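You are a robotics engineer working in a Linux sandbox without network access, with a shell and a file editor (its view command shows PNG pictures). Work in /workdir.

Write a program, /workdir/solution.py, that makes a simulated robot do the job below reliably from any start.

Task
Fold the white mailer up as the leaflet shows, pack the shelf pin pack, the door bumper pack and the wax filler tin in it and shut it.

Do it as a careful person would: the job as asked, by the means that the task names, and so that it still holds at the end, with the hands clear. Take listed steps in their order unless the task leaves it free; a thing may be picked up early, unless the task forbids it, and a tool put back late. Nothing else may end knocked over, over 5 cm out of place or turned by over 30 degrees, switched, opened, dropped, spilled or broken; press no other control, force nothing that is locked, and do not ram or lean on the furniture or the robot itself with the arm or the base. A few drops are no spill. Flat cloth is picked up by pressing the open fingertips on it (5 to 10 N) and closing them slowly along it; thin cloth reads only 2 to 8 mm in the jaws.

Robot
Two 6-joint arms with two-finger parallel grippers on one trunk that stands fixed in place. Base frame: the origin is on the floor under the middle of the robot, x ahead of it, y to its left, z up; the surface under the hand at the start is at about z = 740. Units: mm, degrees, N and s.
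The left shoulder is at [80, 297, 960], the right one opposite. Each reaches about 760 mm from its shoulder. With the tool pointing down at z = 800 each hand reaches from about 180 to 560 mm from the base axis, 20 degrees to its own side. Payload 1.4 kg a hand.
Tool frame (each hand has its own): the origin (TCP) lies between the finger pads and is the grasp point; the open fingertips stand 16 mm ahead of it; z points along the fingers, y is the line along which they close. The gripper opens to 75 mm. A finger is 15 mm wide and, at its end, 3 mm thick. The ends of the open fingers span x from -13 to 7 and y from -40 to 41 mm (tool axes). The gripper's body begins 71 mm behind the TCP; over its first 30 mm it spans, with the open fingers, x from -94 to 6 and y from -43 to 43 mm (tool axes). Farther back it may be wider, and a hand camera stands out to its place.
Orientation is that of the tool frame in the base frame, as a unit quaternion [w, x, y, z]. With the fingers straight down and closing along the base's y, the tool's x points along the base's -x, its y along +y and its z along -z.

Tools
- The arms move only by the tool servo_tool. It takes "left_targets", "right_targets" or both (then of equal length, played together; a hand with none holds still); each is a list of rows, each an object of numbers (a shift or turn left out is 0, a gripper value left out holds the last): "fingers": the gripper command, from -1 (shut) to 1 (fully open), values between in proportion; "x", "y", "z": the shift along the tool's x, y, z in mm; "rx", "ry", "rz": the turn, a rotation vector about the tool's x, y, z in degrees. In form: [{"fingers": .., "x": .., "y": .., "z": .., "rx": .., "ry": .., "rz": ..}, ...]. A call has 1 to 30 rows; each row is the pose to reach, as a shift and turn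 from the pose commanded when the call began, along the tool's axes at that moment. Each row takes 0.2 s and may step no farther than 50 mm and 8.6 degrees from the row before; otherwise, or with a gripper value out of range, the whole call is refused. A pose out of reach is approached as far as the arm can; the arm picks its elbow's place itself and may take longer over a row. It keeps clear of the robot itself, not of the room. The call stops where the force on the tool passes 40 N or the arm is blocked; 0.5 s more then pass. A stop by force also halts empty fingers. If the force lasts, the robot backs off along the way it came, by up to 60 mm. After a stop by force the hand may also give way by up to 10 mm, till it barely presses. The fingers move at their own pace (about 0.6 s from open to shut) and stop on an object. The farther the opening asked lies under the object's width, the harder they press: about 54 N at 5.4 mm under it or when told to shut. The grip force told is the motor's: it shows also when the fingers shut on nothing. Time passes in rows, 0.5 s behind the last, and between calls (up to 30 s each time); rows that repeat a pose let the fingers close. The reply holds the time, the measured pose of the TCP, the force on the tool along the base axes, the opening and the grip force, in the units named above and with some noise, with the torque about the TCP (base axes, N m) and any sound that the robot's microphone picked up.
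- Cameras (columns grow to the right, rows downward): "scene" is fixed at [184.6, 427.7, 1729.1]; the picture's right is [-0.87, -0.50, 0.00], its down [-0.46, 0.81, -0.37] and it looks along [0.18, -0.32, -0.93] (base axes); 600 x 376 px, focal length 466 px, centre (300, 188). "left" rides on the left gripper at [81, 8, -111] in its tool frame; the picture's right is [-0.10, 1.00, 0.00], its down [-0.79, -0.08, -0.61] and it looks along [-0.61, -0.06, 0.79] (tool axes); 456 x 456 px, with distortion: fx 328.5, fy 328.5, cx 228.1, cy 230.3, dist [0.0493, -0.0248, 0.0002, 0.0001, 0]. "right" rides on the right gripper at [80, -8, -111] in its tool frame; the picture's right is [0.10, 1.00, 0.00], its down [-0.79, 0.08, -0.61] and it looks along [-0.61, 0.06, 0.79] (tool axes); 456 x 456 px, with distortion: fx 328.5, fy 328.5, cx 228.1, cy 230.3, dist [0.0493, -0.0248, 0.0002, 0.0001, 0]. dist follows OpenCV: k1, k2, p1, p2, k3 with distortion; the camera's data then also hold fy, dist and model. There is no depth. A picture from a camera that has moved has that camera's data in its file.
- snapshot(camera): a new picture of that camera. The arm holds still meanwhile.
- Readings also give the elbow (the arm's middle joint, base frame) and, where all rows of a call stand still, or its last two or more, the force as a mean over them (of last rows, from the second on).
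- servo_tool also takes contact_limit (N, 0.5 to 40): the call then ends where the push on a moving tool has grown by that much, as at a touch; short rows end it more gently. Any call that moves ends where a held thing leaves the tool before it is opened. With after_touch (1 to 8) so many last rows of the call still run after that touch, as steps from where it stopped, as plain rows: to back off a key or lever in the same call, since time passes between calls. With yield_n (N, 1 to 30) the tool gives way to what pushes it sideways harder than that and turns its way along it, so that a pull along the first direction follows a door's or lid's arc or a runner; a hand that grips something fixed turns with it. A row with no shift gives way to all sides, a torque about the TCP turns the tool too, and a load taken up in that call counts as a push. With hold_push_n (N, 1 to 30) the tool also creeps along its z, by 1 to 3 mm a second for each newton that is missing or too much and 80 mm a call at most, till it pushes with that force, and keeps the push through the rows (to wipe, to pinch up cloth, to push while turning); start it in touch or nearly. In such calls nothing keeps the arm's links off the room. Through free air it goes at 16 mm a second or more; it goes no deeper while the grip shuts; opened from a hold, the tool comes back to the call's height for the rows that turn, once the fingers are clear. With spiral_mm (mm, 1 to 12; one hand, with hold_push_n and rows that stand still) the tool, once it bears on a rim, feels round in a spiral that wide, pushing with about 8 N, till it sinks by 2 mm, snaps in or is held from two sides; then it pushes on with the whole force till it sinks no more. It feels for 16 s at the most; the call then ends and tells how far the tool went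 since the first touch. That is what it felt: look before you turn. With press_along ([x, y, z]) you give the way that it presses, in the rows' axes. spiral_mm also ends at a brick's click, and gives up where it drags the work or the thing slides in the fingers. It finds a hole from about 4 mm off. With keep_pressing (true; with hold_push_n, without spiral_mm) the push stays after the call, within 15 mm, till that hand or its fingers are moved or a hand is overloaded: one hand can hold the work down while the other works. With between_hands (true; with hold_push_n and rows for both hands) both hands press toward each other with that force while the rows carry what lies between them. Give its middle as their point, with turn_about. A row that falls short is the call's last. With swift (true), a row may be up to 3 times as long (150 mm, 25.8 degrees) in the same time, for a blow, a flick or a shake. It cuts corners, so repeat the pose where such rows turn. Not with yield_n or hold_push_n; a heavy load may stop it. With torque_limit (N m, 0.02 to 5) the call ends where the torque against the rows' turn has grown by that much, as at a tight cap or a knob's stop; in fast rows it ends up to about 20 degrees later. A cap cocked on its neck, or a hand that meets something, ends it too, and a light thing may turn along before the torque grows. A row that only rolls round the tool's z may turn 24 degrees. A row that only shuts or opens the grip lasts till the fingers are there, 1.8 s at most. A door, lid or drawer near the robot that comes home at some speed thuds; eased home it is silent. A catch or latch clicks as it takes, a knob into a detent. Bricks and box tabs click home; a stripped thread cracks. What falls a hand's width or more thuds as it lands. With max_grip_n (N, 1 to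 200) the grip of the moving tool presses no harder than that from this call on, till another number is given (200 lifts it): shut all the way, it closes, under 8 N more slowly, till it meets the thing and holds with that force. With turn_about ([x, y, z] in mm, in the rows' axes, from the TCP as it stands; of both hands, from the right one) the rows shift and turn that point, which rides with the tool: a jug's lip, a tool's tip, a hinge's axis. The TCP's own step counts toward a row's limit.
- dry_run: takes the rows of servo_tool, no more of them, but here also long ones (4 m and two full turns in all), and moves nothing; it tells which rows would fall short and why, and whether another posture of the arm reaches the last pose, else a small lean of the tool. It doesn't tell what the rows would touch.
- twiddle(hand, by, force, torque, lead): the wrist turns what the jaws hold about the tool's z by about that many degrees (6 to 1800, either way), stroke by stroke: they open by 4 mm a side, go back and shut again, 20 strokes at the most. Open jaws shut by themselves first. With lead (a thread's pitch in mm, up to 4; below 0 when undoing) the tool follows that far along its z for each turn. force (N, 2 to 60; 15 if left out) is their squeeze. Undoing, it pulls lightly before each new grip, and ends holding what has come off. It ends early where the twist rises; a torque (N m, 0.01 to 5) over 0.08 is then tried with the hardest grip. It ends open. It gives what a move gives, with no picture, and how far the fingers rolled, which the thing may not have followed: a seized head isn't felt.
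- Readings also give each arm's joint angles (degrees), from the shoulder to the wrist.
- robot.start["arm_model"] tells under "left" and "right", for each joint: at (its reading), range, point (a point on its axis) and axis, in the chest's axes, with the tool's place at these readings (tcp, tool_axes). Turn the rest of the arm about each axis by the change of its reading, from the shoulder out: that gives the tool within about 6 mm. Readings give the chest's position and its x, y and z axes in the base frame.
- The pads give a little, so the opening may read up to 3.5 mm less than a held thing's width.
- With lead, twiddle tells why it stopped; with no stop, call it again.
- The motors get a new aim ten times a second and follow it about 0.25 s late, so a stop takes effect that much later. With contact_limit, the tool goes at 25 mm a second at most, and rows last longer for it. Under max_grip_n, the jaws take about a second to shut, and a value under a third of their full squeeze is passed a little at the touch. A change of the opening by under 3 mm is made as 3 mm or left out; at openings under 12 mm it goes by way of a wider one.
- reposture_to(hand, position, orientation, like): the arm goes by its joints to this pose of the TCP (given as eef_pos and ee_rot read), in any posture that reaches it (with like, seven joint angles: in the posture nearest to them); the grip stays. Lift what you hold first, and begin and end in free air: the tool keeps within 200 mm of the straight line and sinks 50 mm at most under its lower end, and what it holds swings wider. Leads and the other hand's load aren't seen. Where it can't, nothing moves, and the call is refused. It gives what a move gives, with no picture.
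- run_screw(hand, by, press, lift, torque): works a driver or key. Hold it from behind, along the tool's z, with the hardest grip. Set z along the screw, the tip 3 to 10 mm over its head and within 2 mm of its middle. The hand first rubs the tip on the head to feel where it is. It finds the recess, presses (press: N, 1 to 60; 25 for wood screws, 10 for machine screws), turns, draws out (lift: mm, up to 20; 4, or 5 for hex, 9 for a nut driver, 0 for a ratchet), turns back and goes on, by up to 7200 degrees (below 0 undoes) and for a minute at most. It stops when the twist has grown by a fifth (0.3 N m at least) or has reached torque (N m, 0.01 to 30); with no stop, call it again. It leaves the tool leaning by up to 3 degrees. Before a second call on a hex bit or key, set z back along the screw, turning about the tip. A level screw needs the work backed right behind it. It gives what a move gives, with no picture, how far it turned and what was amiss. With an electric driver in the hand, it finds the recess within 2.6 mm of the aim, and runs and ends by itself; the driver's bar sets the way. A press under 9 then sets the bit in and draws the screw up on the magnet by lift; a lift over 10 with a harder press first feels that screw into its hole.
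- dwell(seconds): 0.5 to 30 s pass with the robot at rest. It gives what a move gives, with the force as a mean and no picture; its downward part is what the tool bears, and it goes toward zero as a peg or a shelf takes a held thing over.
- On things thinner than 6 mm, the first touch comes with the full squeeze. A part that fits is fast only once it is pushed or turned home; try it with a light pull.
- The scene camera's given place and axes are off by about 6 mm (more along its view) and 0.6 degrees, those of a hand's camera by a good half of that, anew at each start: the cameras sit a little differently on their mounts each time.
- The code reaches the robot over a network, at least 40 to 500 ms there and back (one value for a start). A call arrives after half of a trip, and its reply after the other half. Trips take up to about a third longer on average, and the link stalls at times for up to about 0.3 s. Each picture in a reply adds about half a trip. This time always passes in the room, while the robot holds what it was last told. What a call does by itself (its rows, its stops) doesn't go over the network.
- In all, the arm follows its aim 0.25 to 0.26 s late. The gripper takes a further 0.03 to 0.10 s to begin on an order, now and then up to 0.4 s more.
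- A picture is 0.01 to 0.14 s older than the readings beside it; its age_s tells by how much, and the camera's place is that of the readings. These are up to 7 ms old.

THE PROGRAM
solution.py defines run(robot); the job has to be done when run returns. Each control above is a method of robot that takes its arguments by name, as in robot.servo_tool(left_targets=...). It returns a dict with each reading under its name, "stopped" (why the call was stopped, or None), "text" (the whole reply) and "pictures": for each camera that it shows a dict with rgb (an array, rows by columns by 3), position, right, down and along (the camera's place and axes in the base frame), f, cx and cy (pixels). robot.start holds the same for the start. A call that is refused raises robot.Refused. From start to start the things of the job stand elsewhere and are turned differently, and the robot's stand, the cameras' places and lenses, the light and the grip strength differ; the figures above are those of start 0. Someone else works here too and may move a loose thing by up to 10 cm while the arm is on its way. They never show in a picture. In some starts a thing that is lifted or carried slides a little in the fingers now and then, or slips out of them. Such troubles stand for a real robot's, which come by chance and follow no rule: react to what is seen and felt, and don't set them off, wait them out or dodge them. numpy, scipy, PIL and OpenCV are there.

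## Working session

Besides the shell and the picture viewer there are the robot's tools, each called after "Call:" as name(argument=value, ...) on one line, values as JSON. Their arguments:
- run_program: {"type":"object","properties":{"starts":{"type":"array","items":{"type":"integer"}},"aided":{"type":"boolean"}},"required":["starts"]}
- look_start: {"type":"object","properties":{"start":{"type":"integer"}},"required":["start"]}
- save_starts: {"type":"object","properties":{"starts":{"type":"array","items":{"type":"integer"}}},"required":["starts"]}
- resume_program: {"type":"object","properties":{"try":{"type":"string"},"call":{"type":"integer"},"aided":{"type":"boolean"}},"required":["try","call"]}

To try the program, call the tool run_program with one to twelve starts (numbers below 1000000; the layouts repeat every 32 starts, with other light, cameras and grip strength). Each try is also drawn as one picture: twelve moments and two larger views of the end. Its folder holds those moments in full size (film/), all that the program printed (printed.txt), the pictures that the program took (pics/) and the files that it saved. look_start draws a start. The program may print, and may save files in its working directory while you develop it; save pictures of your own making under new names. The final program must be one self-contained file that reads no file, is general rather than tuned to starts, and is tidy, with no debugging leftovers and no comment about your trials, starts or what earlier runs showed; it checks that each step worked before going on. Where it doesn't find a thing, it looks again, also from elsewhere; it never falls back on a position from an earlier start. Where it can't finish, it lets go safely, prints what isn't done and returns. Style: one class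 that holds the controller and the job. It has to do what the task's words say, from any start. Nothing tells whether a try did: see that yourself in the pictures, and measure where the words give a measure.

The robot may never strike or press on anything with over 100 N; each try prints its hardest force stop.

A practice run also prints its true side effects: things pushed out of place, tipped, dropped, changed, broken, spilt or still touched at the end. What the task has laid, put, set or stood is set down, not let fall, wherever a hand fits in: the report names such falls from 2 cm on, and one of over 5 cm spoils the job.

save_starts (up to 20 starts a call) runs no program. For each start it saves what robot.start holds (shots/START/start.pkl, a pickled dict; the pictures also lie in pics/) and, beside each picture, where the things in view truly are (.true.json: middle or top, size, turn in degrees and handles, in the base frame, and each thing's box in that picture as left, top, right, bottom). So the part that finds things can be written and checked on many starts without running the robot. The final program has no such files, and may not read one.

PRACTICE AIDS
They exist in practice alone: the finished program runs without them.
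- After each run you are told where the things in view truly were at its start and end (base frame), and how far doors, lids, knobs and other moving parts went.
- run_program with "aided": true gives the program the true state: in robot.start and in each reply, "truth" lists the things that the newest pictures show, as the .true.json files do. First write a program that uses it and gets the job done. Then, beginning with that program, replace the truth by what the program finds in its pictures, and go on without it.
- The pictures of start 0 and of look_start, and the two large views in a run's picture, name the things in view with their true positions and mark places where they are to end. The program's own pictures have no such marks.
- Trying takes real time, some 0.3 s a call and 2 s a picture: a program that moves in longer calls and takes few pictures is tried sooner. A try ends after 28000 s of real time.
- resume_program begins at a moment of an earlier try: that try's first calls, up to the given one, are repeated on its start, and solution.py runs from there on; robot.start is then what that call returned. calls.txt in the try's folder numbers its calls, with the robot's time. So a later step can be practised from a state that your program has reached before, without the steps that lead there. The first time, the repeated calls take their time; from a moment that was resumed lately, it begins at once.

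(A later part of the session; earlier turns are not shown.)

```bash
cd /workdir && wc -l src/*.py mk.py sim.py off.py && cat src/a_math.py src/a_sight.py
```

```text
  214 src/a_math.py
  123 src/a_sight.py
  246 src/b_motion.py
  245 src/c_vision.py
  393 src/d_steps.py
   70 src/dev.py
  147 src/e_pack.py
  129 src/f_lid.py
    8 mk.py
   79 sim.py
   30 off.py
 1684 total
"""Folds a roll-end mailer from its flat blank, packs three things in it and shuts it.

Units are mm, degrees and N. The box frame stands on the table under the middle of the
mailer's floor, with +y toward the lid; its +x side is called right. A hinge frame has x
along the unfolded flap, y along the crease and z toward the inside of the box.
"""
import re
from itertools import product
from types import SimpleNamespace

import cv2
import numpy as np
from scipy.ndimage import map_coordinates
from scipy.optimize import least_squares
from scipy.spatial.transform import Rotation

L, R = 'left', 'right'
SIGN = {L: 1, R: -1}
TABLE = 740.0
TIP = np.array([2.5, 0.0, 16.0])                    # middle between the fingertips, tool frame
PALM = np.array([6.0, 0.0, -71.0])                  # front edge of the gripper's body
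LIMITS = np.array([[-148, 173], [-88, 118], [2, 175], [-88, 88], [2, 178], [-118, 118]], float)
BACKLASH = np.array([0.14, 0.05, 0, 0.05, 0.08, 0.05])   # how far each joint trails its motor ...
STICTION = np.array([0.38, 0.9, 0.7, 0.5, 0.28, 0.42]) + BACKLASH      # ... and its aim
GEARING = np.array([0.993] * 5 + [1])                    # degrees that a joint turns for each that is read
HOME = np.array([20, 40, 70, 60, 90, 0.0])               # a posture in the middle of the work
STIFFNESS = np.array([80.0, 80, 80, 10, 10, 10])         # N m per radian
DOWN = np.diag([-1.0, 1, -1])
PINS, BUMPERS, TIN = 'shelf pin pack', 'door bumper pack', 'wax filler tin'
SIZES = {PINS: (45, 70, 18), BUMPERS: (42, 60, 17), TIN: (48, 48, 18)}
HUES = {PINS: (-0.7, 0.7), BUMPERS: (0.75, -1.2), TIN: (-0.6, -0.5)}     # log of red and of blue over green
BERTHS = {PINS: (-42, 0, -90, (28, 32), -9),        # place in the box, the hand's heading there, how far it may
          BUMPERS: (28, -19, 0, (18, 36), -3),      # lean that way, and its tilt away from the nearest wall
          TIN: (36, 29, -90, (40, 40), 3)}


def sin(a):
    return np.sin(np.radians(a))


def cos(a):
    return np.cos(np.radians(a))


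def wrap(a):
    return (a + 180) % 360 - 180


def norm(v):
    return np.linalg.norm(v, axis=-1)


def heading(v):
    return np.degrees(np.arctan2(v[1], v[0]))


def pose(rot=np.eye(3), p=(0, 0, 0)):
    T = np.eye(4)
    T[:3, :3], T[:3, 3] = rot, p
    return T


def shift(x=0, y=0, z=0):
    return pose(p=(x, y, z))


def rx(a):
    return pose([[1, 0, 0], [0, cos(a), -sin(a)], [0, sin(a), cos(a)]])


def ry(a):
    return pose([[cos(a), 0, sin(a)], [0, 1, 0], [-sin(a), 0, cos(a)]])


def rz(a):
    return pose([[cos(a), -sin(a), 0], [sin(a), cos(a), 0], [0, 0, 1]])


def turn(v):
    return pose(Rotation.from_rotvec(np.radians(v)).as_matrix())


def awry(error):
    """The pose for a shift and a turn, given as six numbers."""
    return shift(*error[:3]) @ turn(error[3:6])


def turn_of(T):
    return np.degrees(Rotation.from_matrix(T[:3, :3]).as_rotvec())


def inv(T):
    return pose(T[:3, :3].T, -T[:3, :3].T @ T[:3, 3])


def apply(T, p):
    return np.asarray(p, float) @ T[:3, :3].T + T[:3, 3]


def blend(A, B, t):
    """The tool pose a share t of the way from A to B, with the fingertips going straight."""
    T = A @ turn(t * turn_of(inv(A) @ B))
    return shift(*((1 - t) * apply(A, TIP) + t * apply(B, TIP) - apply(T, TIP))) @ T


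def flat(x, y, yaw):
    return shift(x, y, TABLE) @ rz(yaw)


def unflat(T):
    return np.array([T[0, 3], T[1, 3], heading(T[:3, 0])])


def tool(camera, lean=0, toward=0):
    """Tool pose with the fingertips at the origin, pointing down, the camera at heading
    `camera`; its body then leans by `lean` to the heading `toward`."""
    return rz(toward) @ ry(lean) @ rz(camera - toward - 180) @ pose(DOWN) @ shift(*-TIP)


def links(hand, q):
    """Frames of the six joints and of the tool."""
    s = SIGN[hand]
    steps = [shift(60, 300 * s, 960) @ rz(-s * q[0]), shift(20) @ ry(q[1]),
             shift(z=264) @ ry(q[2] - 90), shift(245, 0, 60) @ ry(q[3] - 90),
             shift(z=-74) @ rx(s * (q[4] - 90)), rz(s * q[5]) @ pose(DOWN), shift(44, 0, 166.3)]
    frames = [steps[0]]
    for step in steps[1:]:
        frames.append(frames[-1] @ step)
    return frames


def forward(hand, q):
    return links(hand, q)[-1]


def inverse(hand, T):
    """Joint angles for a tool pose, and how much room is left till the arm is stretched out."""
    s = SIGN[hand]
    w = apply(T, [-44, 0, -166.3]) - [60, 300 * s, 960]
    azimuth = heading(w)
    local = rz(-azimuth) @ T
    yaw = np.degrees(np.arcsin(np.clip(local[1, 2], -1, 1)))
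    pitch = heading([-local[2, 2], -local[0, 2]])
    roll = heading((rx(-yaw) @ ry(-pitch) @ local @ pose(DOWN))[:3, 0])
    out, up = norm(w[:2]) - 20 + 74 * sin(pitch), w[2] + 74 * cos(pitch)
    upper, fore, span = 264, np.hypot(245, 60), np.hypot(out, up)
    inner = np.clip((upper ** 2 + span ** 2 - fore ** 2) / (2 * upper * span), -1, 1)
    bend = np.clip((span ** 2 - upper ** 2 - fore ** 2) / (2 * upper * fore), -1, 1)
    shoulder = heading([up, out]) - np.degrees(np.arccos(inner))
    elbow = np.degrees(np.arccos(bend)) + heading([245, 60])
    q = np.array([-s * azimuth, shoulder, elbow, pitch - shoulder - elbow + 180, 90 + s * yaw, s * roll])
    return q, (upper + fore - span) / 2


def jacobian(hand, q, point):
    """Metres that a point of the tool moves per radian of each joint."""
    s, F = SIGN[hand], links(hand, q)
    axes = [-s * F[0][:3, 2], F[1][:3, 1], F[2][:3, 1], F[3][:3, 1], s * F[4][:3, 0], -s * F[5][:3, 2]]
    return np.cross(axes, apply(F[6], point) - [f[:3, 3] for f in F[:6]]).T / 1000


def spheres(hand, F):
    """Middles and radii of balls that roughly cover the hand, its camera and the forearm with link frames F."""
    middles = list(apply(F[6], [[0, 0, 0], [81, 8 * SIGN[hand], -111], [-44, 0, -60], [-44, 0, -120]]))
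    middles += [F[4][:3, 3], F[3][:3, 3], (F[2][:3, 3] + F[3][:3, 3]) / 2]
    return np.array(middles), np.array([20, 30, 62, 55, 48, 45, 45])


def headroom(T):
    """How high the gripper's body and its camera stay over the table."""
    corners = [(x, y, -71) for x in (-94, 6) for y in (-43, 43)] + [(102, y, z) for y in (-29, 29) for z in (-99, -129)]
    return apply(T, corners)[:, 2].min() - TABLE


def clearance(q):
    """Least gap between the two arms, and between either and the robot's own bench or shoulders."""
    balls = [spheres(hand, links(hand, angles)) for hand, angles in q.items()]
    gaps = [(np.hypot(np.maximum(p[:, 0] - 165, 0), np.maximum(p[:, 2] - 845, 0)) - r).min() for p, r in balls]
    gaps += [(np.hypot(p[:4, 0] - 60, abs(p[:4, 1]) - 300) - r[:4] - 55).min() for p, r in balls]
    if len(balls) == 2:
        (a, ra), (b, rb) = balls
        gaps.append((norm(a[:, None] - b) - ra[:, None] - rb).min())
    return min(gaps)


def build_panels():
    """name: (parent, hinge frame in the parent's frame, outline in its own frame)."""
    def mirrored(half):
        return half + [(x, -y) for x, y in half[::-1]]

    def sided(points, s):
        return [(x, s * y) for x, y in points][::s]

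    ear = [(0, 2.6), (55.9, 3.4), (55.9, 46.7), (31.5, 60.2), (0, 62.4)]
    wing = [(0, 1.6), (18.7, 7.6), (28.7, 15.6), (38.7, 27.1), (55.5, 52.8), (55.5, 92.8), (0, 112.6)]
    panels = {
        'floor': (None, shift(z=1.5), mirrored([(-93.2, -61.5), (93.2, -61.5)])),
        'front': ('floor', shift(y=-61.5) @ rz(-90),
                  mirrored([(0, -90), (64.3, -90), (64.3, -11.2), (56.4, -7.9), (53.1, -0.1)])),
        'back': ('floor', shift(y=61.5) @ rz(90), mirrored([(0, -90), (64.9, -90)])),
        'lid': ('back', shift(64.9), mirrored([(0, -81.3), (119.9, -81.3)])),
        'tuck': ('lid', shift(119.9), mirrored([(0, -77), (36.7, -76.2), (51, -70.3), (56.9, -56)]))}
    for side, s in ((R, 1), (L, -1)):
        panels[side + ' outer'] = ('floor', shift(93.2 * s) @ rz(90 - 90 * s), mirrored([(0, -62.7), (65, -62.7)]))
        panels[side + ' top'] = (side + ' outer', shift(65), mirrored([(0, -58.7), (6.8, -58.7)]))
        panels[side + ' inner'] = (side + ' top', shift(6.8), mirrored([(0, -58.6), (61.5, -55.7)]))
        panels[side + ' front ear'] = ('front', shift(y=90 * s) @ rz(90 * s), sided(ear, -s))
        panels[side + ' back ear'] = ('back', shift(y=-90 * s) @ rz(-90 * s), sided(ear, s))
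        panels[side + ' wing'] = ('lid', shift(y=-81.3 * s) @ rz(-90 * s), sided(wing, s))
    return panels


PANELS = build_panels()

NAMES = list(PANELS)
WOBBLE = np.array([0.7, 0.7, 0.7, 0.12, 0.12, 0.12])       # how far a camera may be off in any one picture


def lineage(name):
    """A panel and all that it hangs on."""
    return [name] + lineage(PANELS[name][0]) if name else []


def unfolded(name):
    """A panel's frame in the flat blank."""
    return unfolded(PANELS[name][0]) @ PANELS[name][1] if name else np.eye(4)


def build_blank():
    """A map of the flat blank that holds each panel's number, and points along the panels' rims:
    the number, the place, the outward direction and whether the card is cut there."""
    chart, rims = np.full((900, 1000), -1, np.int32), []
    outlines = [(k, apply(unfolded(name), np.c_[o, np.zeros(len(o))])) for k, (name, (_, _, o)) in enumerate(PANELS.items())]
    slots = [(0, np.array([(x + a, y + b, 1.5) for a, b in ((-2.1, -12.2), (-2.1, 12.2), (2.1, 12.2), (2.1, -12.2))]))
             for x in (-85.9, 85.9) for y in (-32.2, 32.2)]
    for i, (k, outline) in enumerate(outlines + slots):
        cv2.fillPoly(chart, [(outline[:, :2] * 2 + (500, 270)).round().astype(np.int32)], k if i < len(outlines) else -1)
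        sense = np.sign(cv2.contourArea(outline[:, :2].astype(np.float32), True)) * (1 if i < len(outlines) else -1)
        for a, b in zip(outline, np.roll(outline, -1, 0)):
            n = int(norm(b - a) / 5)
            rims += [(k, a + (b - a) * (j + 0.5) / n, sense * np.cross(b - a, (0, 0, 1)) / norm(b - a)) for j in range(n)]
    owner, place, outward = map(np.array, zip(*rims))
    return chart, SimpleNamespace(owner=owner, place=place, outward=outward, cut=charted(chart, place + outward) < 0)


def charted(chart, p):
    column, row = np.clip(p[..., 0] * 2 + 500.5, 0, 999), np.clip(p[..., 1] * 2 + 270.5, 0, 899)
    return chart[row.astype(int), column.astype(int)]


CHART, RIMS = build_blank()
UNFOLD = np.array([inv(unfolded(name)) for name in NAMES])
CARRIES = {name: np.array([name in lineage(other) for other in NAMES]) for name in NAMES}


def unit(v):
    return v / np.maximum(norm(v), 1e-9)[..., None]


def dot(a, b):
    return (a * b).sum(-1)


def cuboid(xs, ys, zs):
    return list(product(xs, ys, zs))


def arm_parts(F, gap):
    """Corners of convex parts that cover the arm with link frames F, the fingers and their body last."""
    fingers = [cuboid((-3, 8), (s * (gap / 2 - 1), s * (gap / 2 + 4)), [17])
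               + cuboid((-45, 8), (s * (gap / 2 - 1), s * (gap / 2 + 30)), [-71]) for s in (1, -1)]
    parts = [(1, cuboid((-45, 45), (-45, 45), (-60, 300))), (2, cuboid((-40, 275), (-36, 36), (0, 92))),
             (3, cuboid((-40, 85), (-38, 38), (-108, 30))), (6, cuboid((-82, -6), (-38, 38), (-200, -100))),
             (6, cuboid((0, 106), (-30, 30), (-135, -92))), (6, cuboid((-94, 9), (-55, 55), (-101, -62)))]
    return [apply(F[k], corners) for k, corners in parts + [(6, finger) for finger in fingers]]


def pixels(shot, camera, points):
    """Where points lie in a picture, and how far before the camera."""
    p = apply(inv(camera), points)
    return p[..., :2] / np.maximum(p[..., 2:], 8) * shot.f + shot.centre, p[..., 2]


def pierce(frames, eye, points):
    """For each panel and point: how far before the point the line of sight meets that panel."""
    back = np.linalg.inv(frames)
    origin = back[:, None, :3, :3] @ eye + back[:, None, :3, 3] - (0, 0, 1.5)
    ray = (points - eye) @ back[:, :3, :3].transpose(0, 2, 1)
    t = -origin[..., 2] / np.where(abs(ray[..., 2]) < 1e-6, 1e-6, ray[..., 2])
    met = (charted(CHART, origin + t[..., None] * ray) == np.arange(len(frames))[:, None]) & (t > 0)
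    return np.where(met, (1 - t) * norm(points - eye), -np.inf)


def visible_edges(frames, shot, camera):
    """Points of the mailer at which a picture should step from bright to dark: their panels, their
    places, and the pixels that each moves toward the dark side per mm in space."""
    eye, n = camera[:3, 3], len(RIMS.owner)
    owner, cut, side = np.tile(RIMS.owner, 2), np.tile(RIMS.cut, 2), np.repeat([1.0, -1.0], n)
    turned = frames[owner, :3, :3]
    place = dot(turned, np.tile(RIMS.place, (2, 1))[:, None]) + frames[owner, :3, 3]
    outward, face = dot(turned, np.tile(RIMS.outward, (2, 1))[:, None]), turned[:, :, 2] * side[:, None]
    place += 1.5 * face * cut[:, None]
    uv, depth = pixels(shot, camera, place)
    across = unit(np.cross(place - eye, np.cross(face, outward)))
    band = cut & (dot(eye - place, outward) > 0) & (3 * abs(dot(across, face)) * shot.f > 1.5 * depth)
    across *= np.sign(dot(across, np.where(band[:, None], -face, outward)))[:, None]
    place += 1.5 * across * ~cut[:, None]
    keep = (band | (dot(eye - place, face) > 0)) & (depth > 30) & (uv > 0).all(1) & (uv < shot.size).all(1)
    owner, place, across, band, depth, cut = (a[keep] for a in (owner, place, across, band, depth, cut))
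    hits = pierce(frames, eye, place + across * np.where(cut, 0.8, 2)[:, None])
    hits[owner, np.arange(len(owner))] = -np.inf
    keep = hits.max(0) < np.where(band, 3, -1e6)
    slope = across * (shot.f / depth / norm(across @ camera[:3, :2]))[:, None]
    return owner[keep], place[keep], slope[keep]


def steps_near(shot, uv, way, reach):
    """The four best steps from bright to dark along a line through each point: how many pixels
    off they lie, and how clear they are, from 0 to 1."""
    run = np.arange(-reach - 2, reach + 3)
    spots = (uv[:, None] + way[:, None] * run[:, None]).astype(np.float32)
    aside = (way[:, None, ::-1] * (1.2, -1.2)).astype(np.float32)
    level = sum(cv2.remap(shot.light, spots + k * aside, None, cv2.INTER_LINEAR, borderMode=cv2.BORDER_REPLICATE)
                for k in (-1, 0, 1)) / 3
    fall = level[:, :-2] - level[:, 2:]
    before, here, after = fall[:, :-2], fall[:, 1:-1], fall[:, 2:]
    free = cv2.remap(shot.free, spots, None, cv2.INTER_NEAREST)[:, 2:-2]
    clear = np.clip((here - 0.04) / 0.2, 0, 1) * (here >= before) * (here > after) * free
    off = run[2:-2] + np.clip(0.5 * (before - after) / np.minimum(before - 2 * here + after, -1e-6), -0.5, 0.5)
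    best = np.argsort(-clear * (1 + here / 10 - abs(off) / reach / 2), 1)[:, :4]
    return np.take_along_axis(off, best, 1), np.take_along_axis(clear, best, 1), free[:, reach] > 0


class Trouble(Exception):
    """A step cannot be carried out or did not work."""
```

```bash
cd /workdir && cat src/b_motion.py
```

```text
class Job:
    def __init__(self, robot):
        self.robot = robot
        self.reply = robot.start
        self.bracket = {h: inv(self.read(h)) @ self.given(robot.start['pictures'][h]) for h in SIGN}
        self.error = {'scene': np.zeros(6), L: np.zeros(18), R: np.zeros(18)}   # of camera, joints and shoulder
        self.stand = {h: self.footing(h) for h in SIGN}
        self.sent = {h: self.read(h) for h in SIGN}       # the pose that the robot was last told
        self.q = {h: self.joints(h) for h in SIGN}        # the joint angles last aimed at
        self.way = {h: np.zeros(6) for h in SIGN}         # the way that each joint last went
        self.trim = {h: np.zeros(6) for h in SIGN}
        self.force = {h: np.zeros(3) for h in SIGN}       # what each hand is to press with ...
        self.contact = {h: TIP for h in SIGN}             # ... at this point of the tool
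        self.gap = {h: 75.0 for h in SIGN}
        self.heard = ''
        self.box = np.eye(4)
        self.angle = dict.fromkeys(PANELS, 0.0)
        self.things = {}                                  # name: (x, y, yaw) of what is still to be packed
        self.near = self.far = self.left = 0              # how far the table is known to be free

    # ---------------------------------------------------------------- arms

    def read(self, hand):
        w, x, y, z = self.reply[hand + '_ee_rot']
        return pose(Rotation.from_quat([x, y, z, w]).as_matrix(), self.reply[hand + '_eef_pos'])

    def joints(self, hand, read=None):
        """The joint angles behind the play in the gears, for a pose as the motors tell it."""
        q = inverse(hand, self.read(hand) if read is None else read)[0]
        return q - BACKLASH * np.clip(2 * (inverse(hand, self.sent[hand])[0] - q) / STICTION, -1, 1)

    def footing(self, hand):
        """Where the arm truly stands. Its errors are counted about the tool's home, as they cancel there."""
        told, bent = (forward(hand, HOME + offset)[:3, 3] for offset in (0, self.error[hand][6:12]))
        return shift(*told) @ awry(self.error[hand][12:]) @ ry(-0.65) @ shift(*-bent)

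    def limbs(self, hand, q):
        """True frames of the joints and of the tool."""
        return self.stand[hand] @ links(hand, HOME + GEARING * (q - HOME) + self.error[hand][6:12])

    def place(self, hand, q):
        return self.limbs(hand, q)[-1]

    def reach(self, hand, T):
        """Joint angles that truly give a tool pose, and how much room is left to any limit of the arm."""
        q, room = inverse(hand, inv(self.stand[hand]) @ T)
        q = HOME + (q - HOME - self.error[hand][6:12]) / GEARING
        return q, min(room, (q - LIMITS[:, 0]).min(), (LIMITS[:, 1] - q).min())

    def actual(self, hand):
        return self.place(hand, self.joints(hand))

    def aim(self, hand):
        return self.place(hand, self.q[hand])

    def opening(self, hand):
        return self.reply[hand + '_finger_gap']

    def solve(self, hand, T):
        q, room = self.reach(hand, T)
        if room < 1:
            raise Trouble(f'the {hand} hand cannot reach {T[:3, 3].round()}')
        return q

    def choose(self, hand, options, poses, room=6, over=0):
        """The first option whose poses the hand reaches with room to spare and with its body
        that much over the table, else the roomiest."""
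        return max(options, key=lambda option: min(
            room, *(min(self.reach(hand, T)[1], headroom(T) - over) for T in poses(*option))))

    def play(self, paths, gaps=None, forces=None, **options):
        """Runs paths of joint angles. The aims lead the soft joints by their friction
        and by what it takes to press with the wanted force."""
        aims, fingers = {}, {}
        for hand, path in paths.items():
            before = self.force[hand]
            after = np.array((forces or {}).get(hand, before), float)
            aims[hand] = [inverse(hand, self.sent[hand])[0]]
            for i, q in enumerate(path):
                last = self.force[hand]
                self.force[hand] = before + (after - before) * min(1, (i + 1) / np.clip(len(path) - 1, 1, 3))
                self.way[hand] = np.clip(self.way[hand] + (q - self.q[hand]) / 0.2, -1, 1)
                self.q[hand] = q
                J = jacobian(hand, q, self.contact[hand])
                give = np.degrees(np.r_[self.force[hand] @ J[:, :3], min(last, self.force[hand], key=norm) @ J[:, 3:]] / STIFFNESS)
                aim = q + STICTION * self.way[hand] + self.trim[hand] + give
                for _ in range(20):                       # the robot takes no aim that lies in its bench
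                    if not norm(give) or clearance({hand: aim}) > 4:
                        break
                    aim[3:] -= give[3:] / 20
                aims[hand].append(np.clip(aim, LIMITS[:, 0] + 1, LIMITS[:, 1] - 1))
            wanted = (gaps or {}).get(hand)
            fingers[hand] = np.broadcast_to(self.gap[hand] if wanted is None else wanted, len(path))
            self.gap[hand] = fingers[hand][-1]
        self.stream([{h: (forward(h, aims[h][i + 1]), fingers[h][i]) for h in paths}
                     for i in range(len(path))], options)

    def stream(self, rows, options):
        """Sends rows of {hand: (pose, opening)} in as many calls as it takes. A stop makes both
        hands forget their aims; after a harmless one they take them up again."""
        idle = {h: (self.sent[h], self.gap[h]) for h in SIGN if h not in rows[0]}
        for _ in range(40):
            fine, before = [], self.sent
            for row in rows:
                steps = [inv(before[h]) @ T for h, (T, _) in row.items()]
                n = int(max(max(norm(D[:3, 3]) / 45, norm(turn_of(D)) / 8.2) for D in steps)) + 1
                fine += [{h: (blend(before[h], T, (i + 1) / n), gap) for h, (T, gap) in row.items()} for i in range(n)]
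                before = {h: T for h, (T, _) in row.items()}
            targets = {}
            for row in fine[:30]:
                for hand, (T, gap) in row.items():
                    D = inv(self.sent[hand]) @ T
                    values = dict(zip(('x', 'y', 'z', 'rx', 'ry', 'rz'), map(float, [*D[:3, 3], *turn_of(D)])))
                    if hand not in idle:
                        values['fingers'] = float(np.clip(gap / 37.5 - 1, -1, 1))
                    targets.setdefault(hand + '_targets', []).append(values)
            self.reply = self.robot.servo_tool(**targets, **options)
            self.heard += self.reply.get('heard', '')
            stopped = self.reply['stopped']
            short = [key for key in self.reply if 'out of reach' in key]
            done = min(30, len(fine))
            self.sent.update({hand: T for hand, (T, _) in fine[done - 1].items()})
            lost = [hand for hand in SIGN if stopped or any(hand in key for key in short)]
            self.sent.update({hand: self.read(hand) for hand in lost})
            if short or (stopped and 'left the tool' not in stopped):
                for hand in lost:
                    self.q[hand], self.force[hand] = self.joints(hand), np.zeros(3)
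                raise Trouble(stopped or f'{short[0]}: {self.reply[short[0]]}')
            rows = fine[done:]
            if stopped:
                found = re.search(r'row (\d+)', stopped)
                rows = [{**idle, **row} for row in fine[min(int(found[1]) if found else done, len(fine) - 1):]]
                options = {key: value for key, value in options.items() if key != 'max_grip_n'}
            if not rows:
                return
        raise Trouble('a move does not come to its end')

    def move_both(self, goals, gaps=None, forces=None, step=30, swing=6, by_joints=False, wait=0, **options):
        """Leads each hand through its list of poses; an opening may be given for each pose."""
        gaps = gaps or {}
        paths, fingers = {h: [] for h in goals}, {h: [] for h in goals}
        at, opening = {h: self.aim(h) for h in goals}, dict(self.gap)
        for k in range(len(next(iter(goals.values())))):
            def between(h, t):
                if by_joints:
                    return self.place(h, (1 - t) * self.reach(h, at[h])[0] + t * self.solve(h, goals[h][k]))
                return blend(at[h], goals[h][k], t)

            parts = [inv(between(h, i / 4)) @ between(h, (i + 1) / 4) for h in goals for i in range(4)]
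            n = int(4 * max(max(norm(D[:3, 3]) / step, norm(turn_of(D)) / swing) for D in parts) - 1e-3) + 1
            for h in goals:
                paths[h] += [self.solve(h, between(h, (i + 1) / n)) for i in range(n)]
                if np.ndim(gaps.get(h)):
                    fingers[h] += list(np.linspace(opening[h], gaps[h][k], n + 1)[1:])
                    opening[h] = gaps[h][k]
                else:
                    fingers[h] += [self.gap[h] if gaps.get(h) is None else gaps[h]] * n
                at[h] = goals[h][k]
        self.play({h: p + p[-1:] * wait for h, p in paths.items()},
                  {h: f + f[-1:] * wait for h, f in fingers.items()}, forces, **options)

    def move(self, hand, poses, gap=None, force=None, **options):
        self.move_both({hand: poses if isinstance(poses, list) else [poses]}, {hand: gap},
                       None if force is None else {hand: force}, **options)

    def press(self, hand, down, rows=4):
        self.play({hand: [self.q[hand]] * rows}, forces={hand: (0, 0, -down)})

    def fingers(self, hand, gap, rows=2, **options):
        self.play({hand: [self.q[hand]] * rows}, {hand: gap}, **options)

    def dwell(self, seconds):
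        """A crease that is held for a while keeps more of its bend."""
        self.reply = self.robot.dwell(seconds=seconds)
        self.heard += self.reply.get('heard', '')

    def grip(self, hand, newtons):
        """Shuts the fingers where they are and tells the opening."""
        self.fingers(hand, 0, rows=4, max_grip_n=newtons)
        return self.opening(hand)

    def settle(self, hand):
        """Works off what is left of the hand's error in free air."""
        for _ in range(2):
            if norm(apply(self.actual(hand), TIP) - apply(self.aim(hand), TIP)) < 1.2:
                return
            error = self.q[hand] - self.joints(hand)
            slack = inverse(hand, self.sent[hand])[0] - self.joints(hand)
            self.way[hand] = np.where(abs(error) > 0.08, np.sign(error), np.clip(slack / STICTION, -1, 1))
            self.trim[hand] += np.where(error * slack > 0, np.clip(slack - STICTION * self.way[hand], -1, 1)
                                        * (abs(slack) > STICTION), 0)
            self.play({hand: [self.q[hand]]})

    def relax(self, hand):
        """Aims the hand at where it is, so that it no longer strains at what it touches."""
        self.q[hand], self.way[hand], self.trim[hand] = self.joints(hand), np.zeros(6), np.zeros(6)
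        self.play({hand: [self.q[hand]] * 2}, forces={hand: (0, 0, 0)})

    def close_in(self, goals, most):
        """Moves the aims on by what the loaded fingertips fall short of their goals."""
        for _ in range(2):
            lag = {h: apply(T, TIP) - apply(self.actual(h), TIP) for h, T in goals.items()}
            self.move_both({h: [shift(*np.clip(lag[h], -np.array(most), most)) @ self.aim(h)] for h in goals}, step=8, wait=1)

    def raised(self, T, height):
        return shift(z=max(0, TABLE + height - apply(T, TIP)[2])) @ T

    def travel(self, goals, gaps=None, height=100, **options):
        """Takes hands up to a height, across and down to their goals; round by their own
        sides where the direct way is too narrow."""
        for hand in goals:
            self.trim[hand], self.contact[hand] = np.zeros(6), TIP
        if any(norm(self.force[h]) or apply(self.aim(h), TIP)[2] < TABLE + height - 5 for h in goals):
            self.move_both({h: [self.raised(self.aim(h), height)] for h in goals}, forces={h: (0, 0, 0) for h in goals})
        stops = {h: [self.raised(T, height), T] for h, T in goals.items()}
        over = {h: self.solve(h, stops[h][0]) for h in goals}
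        room = [clearance({**self.q, **{h: (1 - t) * self.q[h] + t * over[h] for h in goals}}) for t in np.linspace(0, 1, 15)]
        if min(room) < min(room[0], room[-1], 8) - 3:
            stops = {h: [self.aside(h)] + stops[h] for h in goals}
        self.move_both(stops, gaps, step=42, swing=8, by_joints=True, **options)

    def aside(self, hand):
        return shift(270, 400 * SIGN[hand], TABLE + 200) @ tool(180)

    def park(self, *hands, height=100):
        self.travel({h: self.aside(h) for h in hands}, height=height)

    # ---------------------------------------------------------------- the mailer's geometry

    def hinge(self, name, angle=None, box=None):
        """Frame of a panel's crease."""
        parent, frame, _ = PANELS[name]
        if parent is None:
            return (self.box if box is None else box) @ frame
        return self.panel(parent, angle, box) @ frame

    def panel(self, name, angle=None, box=None):
        return self.hinge(name, angle, box) @ ry(-(angle or self.angle)[name])

    def across(self, H, x, z, tilt, along=0, lean=0, aside=0):
        """Tool pose that closes across the crease H. The point `aside` from the middle of the
        fingertips toward the crease's parent lies at (x, z), and `along` farther from the robot
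        than the crease's origin. The body tilts over the parent and leans toward the robot."""
        away = np.sign(H[0, 1] - H[1, 1] / 3)
        return H @ shift(x, along * away, z) @ ry(-tilt) @ shift(aside) @ tool(-90 * away, lean, -90 * away)
```

```bash
cd /workdir && cat src/c_vision.py
```

```text
    # ---------------------------------------------------------------- seeing

    def develop(self, camera, picture):
        """Frees a picture of its distortion and marks where the arms hide the view."""
        f, centre = picture['f'], np.array([picture['cx'], picture['cy']])
        lens = np.array([[f, 0, centre[0]], [0, picture.get('fy', f), centre[1]], [0, 0, 1]])
        ideal = np.array([[f, 0, centre[0]], [0, f, centre[1]], [0, 0, 1]])
        size = np.array(picture['rgb'].shape[1::-1])
        maps = cv2.initUndistortRectifyMap(lens, np.array(picture.get('dist', [0] * 5), float), None, ideal, size, cv2.CV_32FC1)
        rgb = cv2.remap(np.asarray(picture['rgb'], np.float32), *maps, cv2.INTER_CUBIC, borderMode=cv2.BORDER_REPLICATE)
        rgb = np.maximum(cv2.GaussianBlur(rgb, (0, 0), 0.6), 0)
        shot = SimpleNamespace(camera=camera, f=f, centre=centre, size=size, rgb=rgb, given=self.given(picture),
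                               light=np.log(rgb[..., 2] * 0.5 + rgb[..., 1] * 0.5 + 15), wobble=np.zeros(6))
        if camera in SIGN:
            shot.q = self.joints(camera, shot.given @ inv(self.bracket[camera]))
        free = np.zeros(rgb.shape[:2], np.uint8)
        free[(maps[0] > 1) & (maps[1] > 1) & (maps[0] < size[0] - 2) & (maps[1] < size[1] - 2)] = 1
        for hand in SIGN:
            parts = arm_parts(self.limbs(hand, shot.q if hand == camera else self.joints(hand)), self.opening(hand))
            for corners in parts[-3:] if hand == camera else parts:
                uv, depth = pixels(shot, self.viewpoint(shot), corners)
                if depth.max() > 40:
                    cv2.fillConvexPoly(free, cv2.convexHull(uv.astype(np.int32)), 0)
        shot.free = cv2.erode(free, np.ones((7, 7)))
        return shot

    @staticmethod
    def given(picture):
        axes = np.c_[picture['right'], picture['down'], picture['along']]
        return pose(Rotation.from_matrix(axes).as_matrix(), picture['position'])

    def shoot(self, camera):
        return self.develop(camera, self.robot.snapshot(camera=camera)['pictures'][camera])

    def viewpoint(self, shot):
        """The camera's pose for a picture, with all that is known of its errors."""
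        name = shot.camera
        T = self.place(name, shot.q) @ self.bracket[name] if name in SIGN else shot.given
        return T @ awry(self.error[name]) @ awry(shot.wobble)

    def frames(self):
        """For each panel, the move from its place in the flat blank to where it is."""
        return np.array([self.panel(name) for name in NAMES]) @ UNFOLD

    def match(self, shots, doubt, reach):
        """Sets the mailer's edges against the pictures. Tells for each point its panel, how it moves
        with each unknown, and the steps of brightness near it."""
        frames, found = self.frames(), []
        for i, shot in enumerate(shots):
            camera = self.viewpoint(shot)
            owner, place, slope = visible_edges(frames, shot, camera)
            if not len(owner):
                continue

            wrench, blocks = np.c_[slope, np.radians(np.cross(place, slope))], []
            for key, sigma in doubt.items():
                twists = np.zeros((len(sigma), 6))
                if key in ('box', shot.camera, i) or key in PANELS:
                    for k, change in enumerate(np.eye(len(sigma)) * 1e-3):
                        before = self.panel(key if key in PANELS else 'floor')
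                        self.nudge(shots, key, change)
                        D = camera @ inv(self.viewpoint(shot)) @ self.panel(key if key in PANELS else 'floor') @ inv(before)
                        self.nudge(shots, key, -change)
                        twists[k] = np.r_[D[:3, 3], turn_of(D)] * 1e3
                blocks.append(wrench @ twists.T * (CARRIES[key][owner, None] if key in PANELS else 1))
            off, clear, free = steps_near(shot, pixels(shot, camera, place)[0], unit(slope @ camera[:3, :2]), reach)
            found.append([a[free] for a in (owner, np.hstack(blocks), off, clear)])
        if not found:
            return np.zeros(0, int), np.zeros((0, len(np.hstack(list(doubt.values()))))), np.zeros((0, 4)), np.zeros((0, 4))
        return [np.concatenate(parts) for parts in zip(*found)]

    def nudge(self, shots, key, change):
        if key == 'box':
            self.box = flat(*(unflat(self.box) + change))
        elif key in PANELS:
            self.angle[key] += change[0]
        elif key in self.error:
            self.error[key] += change
            self.stand.update({key: self.footing(key)} if key in SIGN else {})
        else:
            shots[key].wobble += change

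    def fit(self, shots, doubt, search=True):
        """Adjusts the unknowns, each known so far to within its doubt, till the mailer's edges fall on
        those in the pictures. Tells the doubt that is left and the share of edges that were found."""
        doubt = {key: np.atleast_1d(np.array(sigma, float)) for key, sigma in doubt.items()}
        ends = np.cumsum([len(sigma) for sigma in doubt.values()])
        where = {key: slice(end - len(sigma), end) for (key, sigma), end in zip(doubt.items(), ends)}
        sigma = np.hstack(list(doubt.values()))
        moved = np.hstack([shots[key].wobble if isinstance(key, int) else self.error.get(key, 0 * doubt[key]) for key in doubt])
        spread = sigma.copy()
        for key in ['box'] + [name for name in NAMES if doubt.get(name, 0) > 2.5] if search else []:
            part, size = where[key], doubt[key]
            if key == 'box':
                grid, starts, spread[part] = np.array(list(product(np.linspace(-2.6, 2.6, 19), repeat=3))) * size, [0], size / 7
            else:
                n = int(size[0] * 0.3 + 0.5)
                grid, starts, spread[part] = np.arange(-4, 4.1)[:, None], 8 * np.arange(-n, n + 1), 0.6
            best = (-np.inf, None)
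            for start in starts:
                self.nudge(shots, key, start + 0 * size)
                owner, J, off, clear = self.match(shots, doubt, 60 if key == 'box' else 30)
                self.nudge(shots, key, -start + 0 * size)
                use = np.ones(len(J), bool) if key == 'box' else CARRIES[key][owner]
                J, off, clear = J[use], off[use], clear[use]
                width = np.sqrt(1 + J ** 2 @ spread ** 2)[:, None]
                table = (clear[..., None] * np.exp(-0.5 * ((np.arange(-64, 65) - off[..., None]) / width[..., None]) ** 2)).max(1)
                index = np.clip(J[:, part] @ grid.T + 64.5, 0, 128).astype(int)
                score = np.take_along_axis(table / np.sqrt(width), index, 1).sum(0) - 0.5 * (((start + grid) / size) ** 2).sum(1)
                best = max(best, (score.max(), start + grid[score.argmax()]), key=lambda choice: choice[0])
            self.nudge(shots, key, best[1])
            moved[part] += best[1]
        for loose in (1, 0.4, 0.1):
            owner, J, off, clear = self.match(shots, doubt, 30 if loose == 1 else 12)
            change, rows = np.zeros(len(sigma)), np.arange(len(J))
            width = np.sqrt(J ** 2 @ spread ** 2) * loose * search + 1 + 2 * loose
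            for share in (1, 1, 0.8, 0.6, 0.5):
                miss = off - (J @ change)[:, None]
                weights = clear / (1 + (miss / np.maximum(width * share, 1)[:, None]) ** 2) ** 2
                pick = weights.argmax(1)
                weight = weights[rows, pick] / np.maximum(width * share / 2, 1)
                information = J.T @ (J * weight[:, None]) + np.diag(sigma ** -2)
                change = np.linalg.solve(information, J.T @ (weight * off[rows, pick]) - moved / sigma ** 2)
            moved += change
            for key, part in where.items():
                self.nudge(shots, key, change[part])
        left = np.sqrt(np.diag(np.linalg.inv(information)))
        met = ((abs(miss) < 2) & (clear > 0.1)).any(1)
        return SimpleNamespace(left={key: left[part] for key, part in where.items()}, owner=owner, met=met,
                               moved={key: moved[part] for key, part in where.items()})

    def scan(self, shots, yaws):
        """Looks for the mailer's outline all over the table, in pictures laid flat on it."""
        x, y = np.meshgrid(np.arange(0, 900, 4.0), np.arange(-400, 700, 4.0))
        field, best = np.zeros((2, *x.shape), np.float32), (-np.inf, None)
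        for shot in shots:
            uv, depth = pixels(shot, self.viewpoint(shot), np.dstack([x, y, 0 * x + TABLE + 2]))
            uv = uv.astype(np.float32)
            light = cv2.GaussianBlur(cv2.remap(shot.light, uv, None, cv2.INTER_LINEAR), (0, 0), 0.7)
            fall = -np.array(np.gradient(light))[::-1]
            free = cv2.erode(cv2.remap(shot.free, uv, None, cv2.INTER_NEAREST), np.ones((3, 3))) * (depth > 30)
            field += fall / np.hypot(np.hypot(*fall), 0.06) * free
        field = [cv2.GaussianBlur(part, (0, 0), 1) for part in field]
        camera, place = self.viewpoint(shots[0]), unflat(self.box)[:2]
        whole = SimpleNamespace(f=shots[0].f, centre=np.array([2000, 2000]), size=np.array([4000, 4000]))
        for yaw in yaws:
            self.box = flat(*place, yaw)
            _, points, slope = visible_edges(self.frames(), whole, camera)
            sight = points - camera[:3, 3]
            cells = ((points + sight * ((TABLE + 2 - points[:, 2]) / sight[:, 2])[:, None])[:, :2] - place) / 4 + 90.5
            stencil = np.zeros((181, 181, 2), np.float32)
            np.add.at(stencil, tuple(np.clip(cells, 0, 180).astype(int).T[::-1]), unit(slope[:, :2]))
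            score = sum(cv2.filter2D(field[k], -1, stencil[..., k], borderType=cv2.BORDER_CONSTANT) for k in (0, 1))
            best = max(best, (score.max(), (x.flat[score.argmax()], y.flat[score.argmax()], yaw)), key=lambda choice: choice[0])
        self.box = flat(*best[1])
        return best[0]

    def vantage(self, hand, target, distance, roll=0, lean=0, toward=0):
        """A pose, that far from a point, in which the hand's camera has it in its free view. It rolls
        and leans as told, counted from the way to the shoulder, and leans on as the reach calls for."""
        home = heading(np.array([60, 300 * SIGN[hand]]) - target[:2])
        for more in sorted(range(-24, 61, 6), key=abs):
            T = shift(*target) @ rz(home) @ ry(more) @ tool(roll, lean, toward) @ shift(distance * 0.3 - 36, 0, -distance)
            q, room = self.reach(hand, T)
            if room > 10 and clearance({**self.q, hand: q}) > 20 and headroom(T) > 50 and T[2, 3] > TABLE + 0.6 * distance:
                return T
        return None

    def survey(self, hand):
        """Pictures of the flat blank from many postures."""
        spots = apply(self.box, cuboid((-110, 110), (-62, 62, 140), [3]))
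        spots = sorted(spots, key=lambda p: norm(p[:2] - (60, 300 * SIGN[hand])))
        views = ((270, 0), (130, 80), (190, 20, 28, 90), (110, 0, 36), (190, -20, 28, -90), (130, -80), (90, -20))
        shots = []
        for i, view in enumerate(views):
            T = self.vantage(hand, spots[i % 3], *view)
            if T is not None:
                self.travel({hand: T}, height=70)
                shots.append(self.shoot(hand))
        return shots

    def register(self, shot):
        """Shifts a picture's viewpoint till it agrees with the blank; tells whether it shows enough of it."""
        box, camera = self.box, self.viewpoint(shot)
        self.fit([shot], {'box': (12, 12, 4), 0: (3, 3, 6, 1.5, 1.5, 1.5)})
        found = self.fit([shot], {'box': (3, 3, 1), 0: (6, 6, 9, 3, 3, 3)}, search=False)
        D = inv(camera) @ box @ inv(self.box) @ self.viewpoint(shot)
        self.box, shot.wobble = box, np.r_[D[:3, 3], turn_of(D)]
        return found.met.sum() > max(40, 0.75 * len(found.met))

    def adjust(self, shots):
        """Finds the errors of the arms and cameras from pictures of the flat blank, leaving out
        pictures that don't agree with the rest; tells whether enough of them do."""
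        shots = [shot for shot in shots if self.register(shot)]
        arm = (2.5, 2.5, 2.5, 0.35, 0.35, 0.35, 0.7, 0.6, 0.6, 2.5, 2, 3, 4, 4, 4, 0.3, 0.3, 0.01)
        while min(sum(shot.camera == hand for shot in shots) for hand in SIGN) >= 4:
            self.fit(shots, {'box': (30, 30, 5), 'scene': (5, 5, 9, 0.5, 0.5, 0.5), L: arm, R: arm,
                             **dict.fromkeys(range(len(shots)), WOBBLE)}, search=False)
            odd = [norm(shot.wobble / WOBBLE) for shot in shots]
            if max(odd) < 6:
                return True
            del shots[np.argmax(odd)]
        return False

    def tint(self, name, shot, middle, cells, size):
        """How much the picture, laid flat at the height of a thing's top, has that thing's colour, and
        where nothing hides it."""
        steps = (np.arange(2 * cells + 1) - cells) * size
        points = np.dstack([*np.meshgrid(middle[0] + steps, middle[1] + steps), np.full((len(steps),) * 2, TABLE + SIZES[name][2])])
        camera = self.viewpoint(shot)
        uv, depth = pixels(shot, camera, points)
        free = cv2.remap(shot.free, uv.astype(np.float32), None, cv2.INTER_NEAREST) * (depth > 30) > 0
        free &= pierce(self.frames(), camera[:3, 3], points.reshape(-1, 3)).max(0).reshape(free.shape) < 0
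        level = np.log(cv2.remap(shot.rgb, uv.astype(np.float32), None, cv2.INTER_LINEAR) + 8)
        hue, wanted = level[..., ::2] - level[..., 1:2], np.array(HUES[name])
        hue -= np.median(hue[free], 0) if free.any() else 0
        along, aside = hue @ wanted / (wanted @ wanted), abs(hue @ (wanted[::-1] * (1, -1))) / (wanted @ wanted)
        return (np.clip((along - aside) / 0.55, 0, 1) * free).astype(np.float32), free.astype(np.float32)

    def spot(self, name, shot, middle, span):
        """Looks for a thing within a span of a place. Tells its (x, y, yaw), or None."""
        width, length, height = SIZES[name]
        eye, best = self.viewpoint(shot)[:3, 3], (0.3, None)
        blobs = cv2.GaussianBlur(self.tint(name, shot, middle, span // 4, 4.0)[0], (0, 0), 3.5)
        peaks = np.argwhere((blobs == cv2.dilate(blobs, np.ones((11, 11)))) & (blobs > 0.15))
        for peak in sorted(peaks, key=lambda peak: -blobs[tuple(peak)])[:5]:
            near = middle + (peak[::-1] - span // 4) * 4.0
            tint, free = self.tint(name, shot, near, 75, 1.0)
            foot = (eye[:2] - near) * height / (eye[2] - TABLE)
            for yaw in [0] if name == TIN else range(0, 180, 2):
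                if name == TIN:
                    outline = 21 * np.c_[cos(np.arange(0, 360, 15)), sin(np.arange(0, 360, 15))]
                else:
                    top = apply(rz(yaw), cuboid((-width / 2, width / 2), (-length / 2, length / 2), [0]))[:, :2]
                    outline = np.r_[top, top * (1 - height / (eye[2] - TABLE)) + foot]
                inside = np.zeros((131, 131), np.float32)
                cv2.fillConvexPoly(inside, cv2.convexHull(((outline + 65) * 16).astype(np.int32)), 1, shift=4)
                stencil = (3 * inside - 2 * cv2.dilate(inside, np.ones((7, 7)))) / inside.sum()
                score = cv2.filter2D((tint - 0.25) * free, -1, stencil, borderType=cv2.BORDER_CONSTANT)[50:101, 50:101]
                row, column = np.unravel_index(score.argmax(), score.shape)
                best = max(best, (score.max(), (near[0] + column - 25, near[1] + row - 25, yaw)), key=lambda choice: choice[0])
        self.score = best[0]
        return best[1]
```

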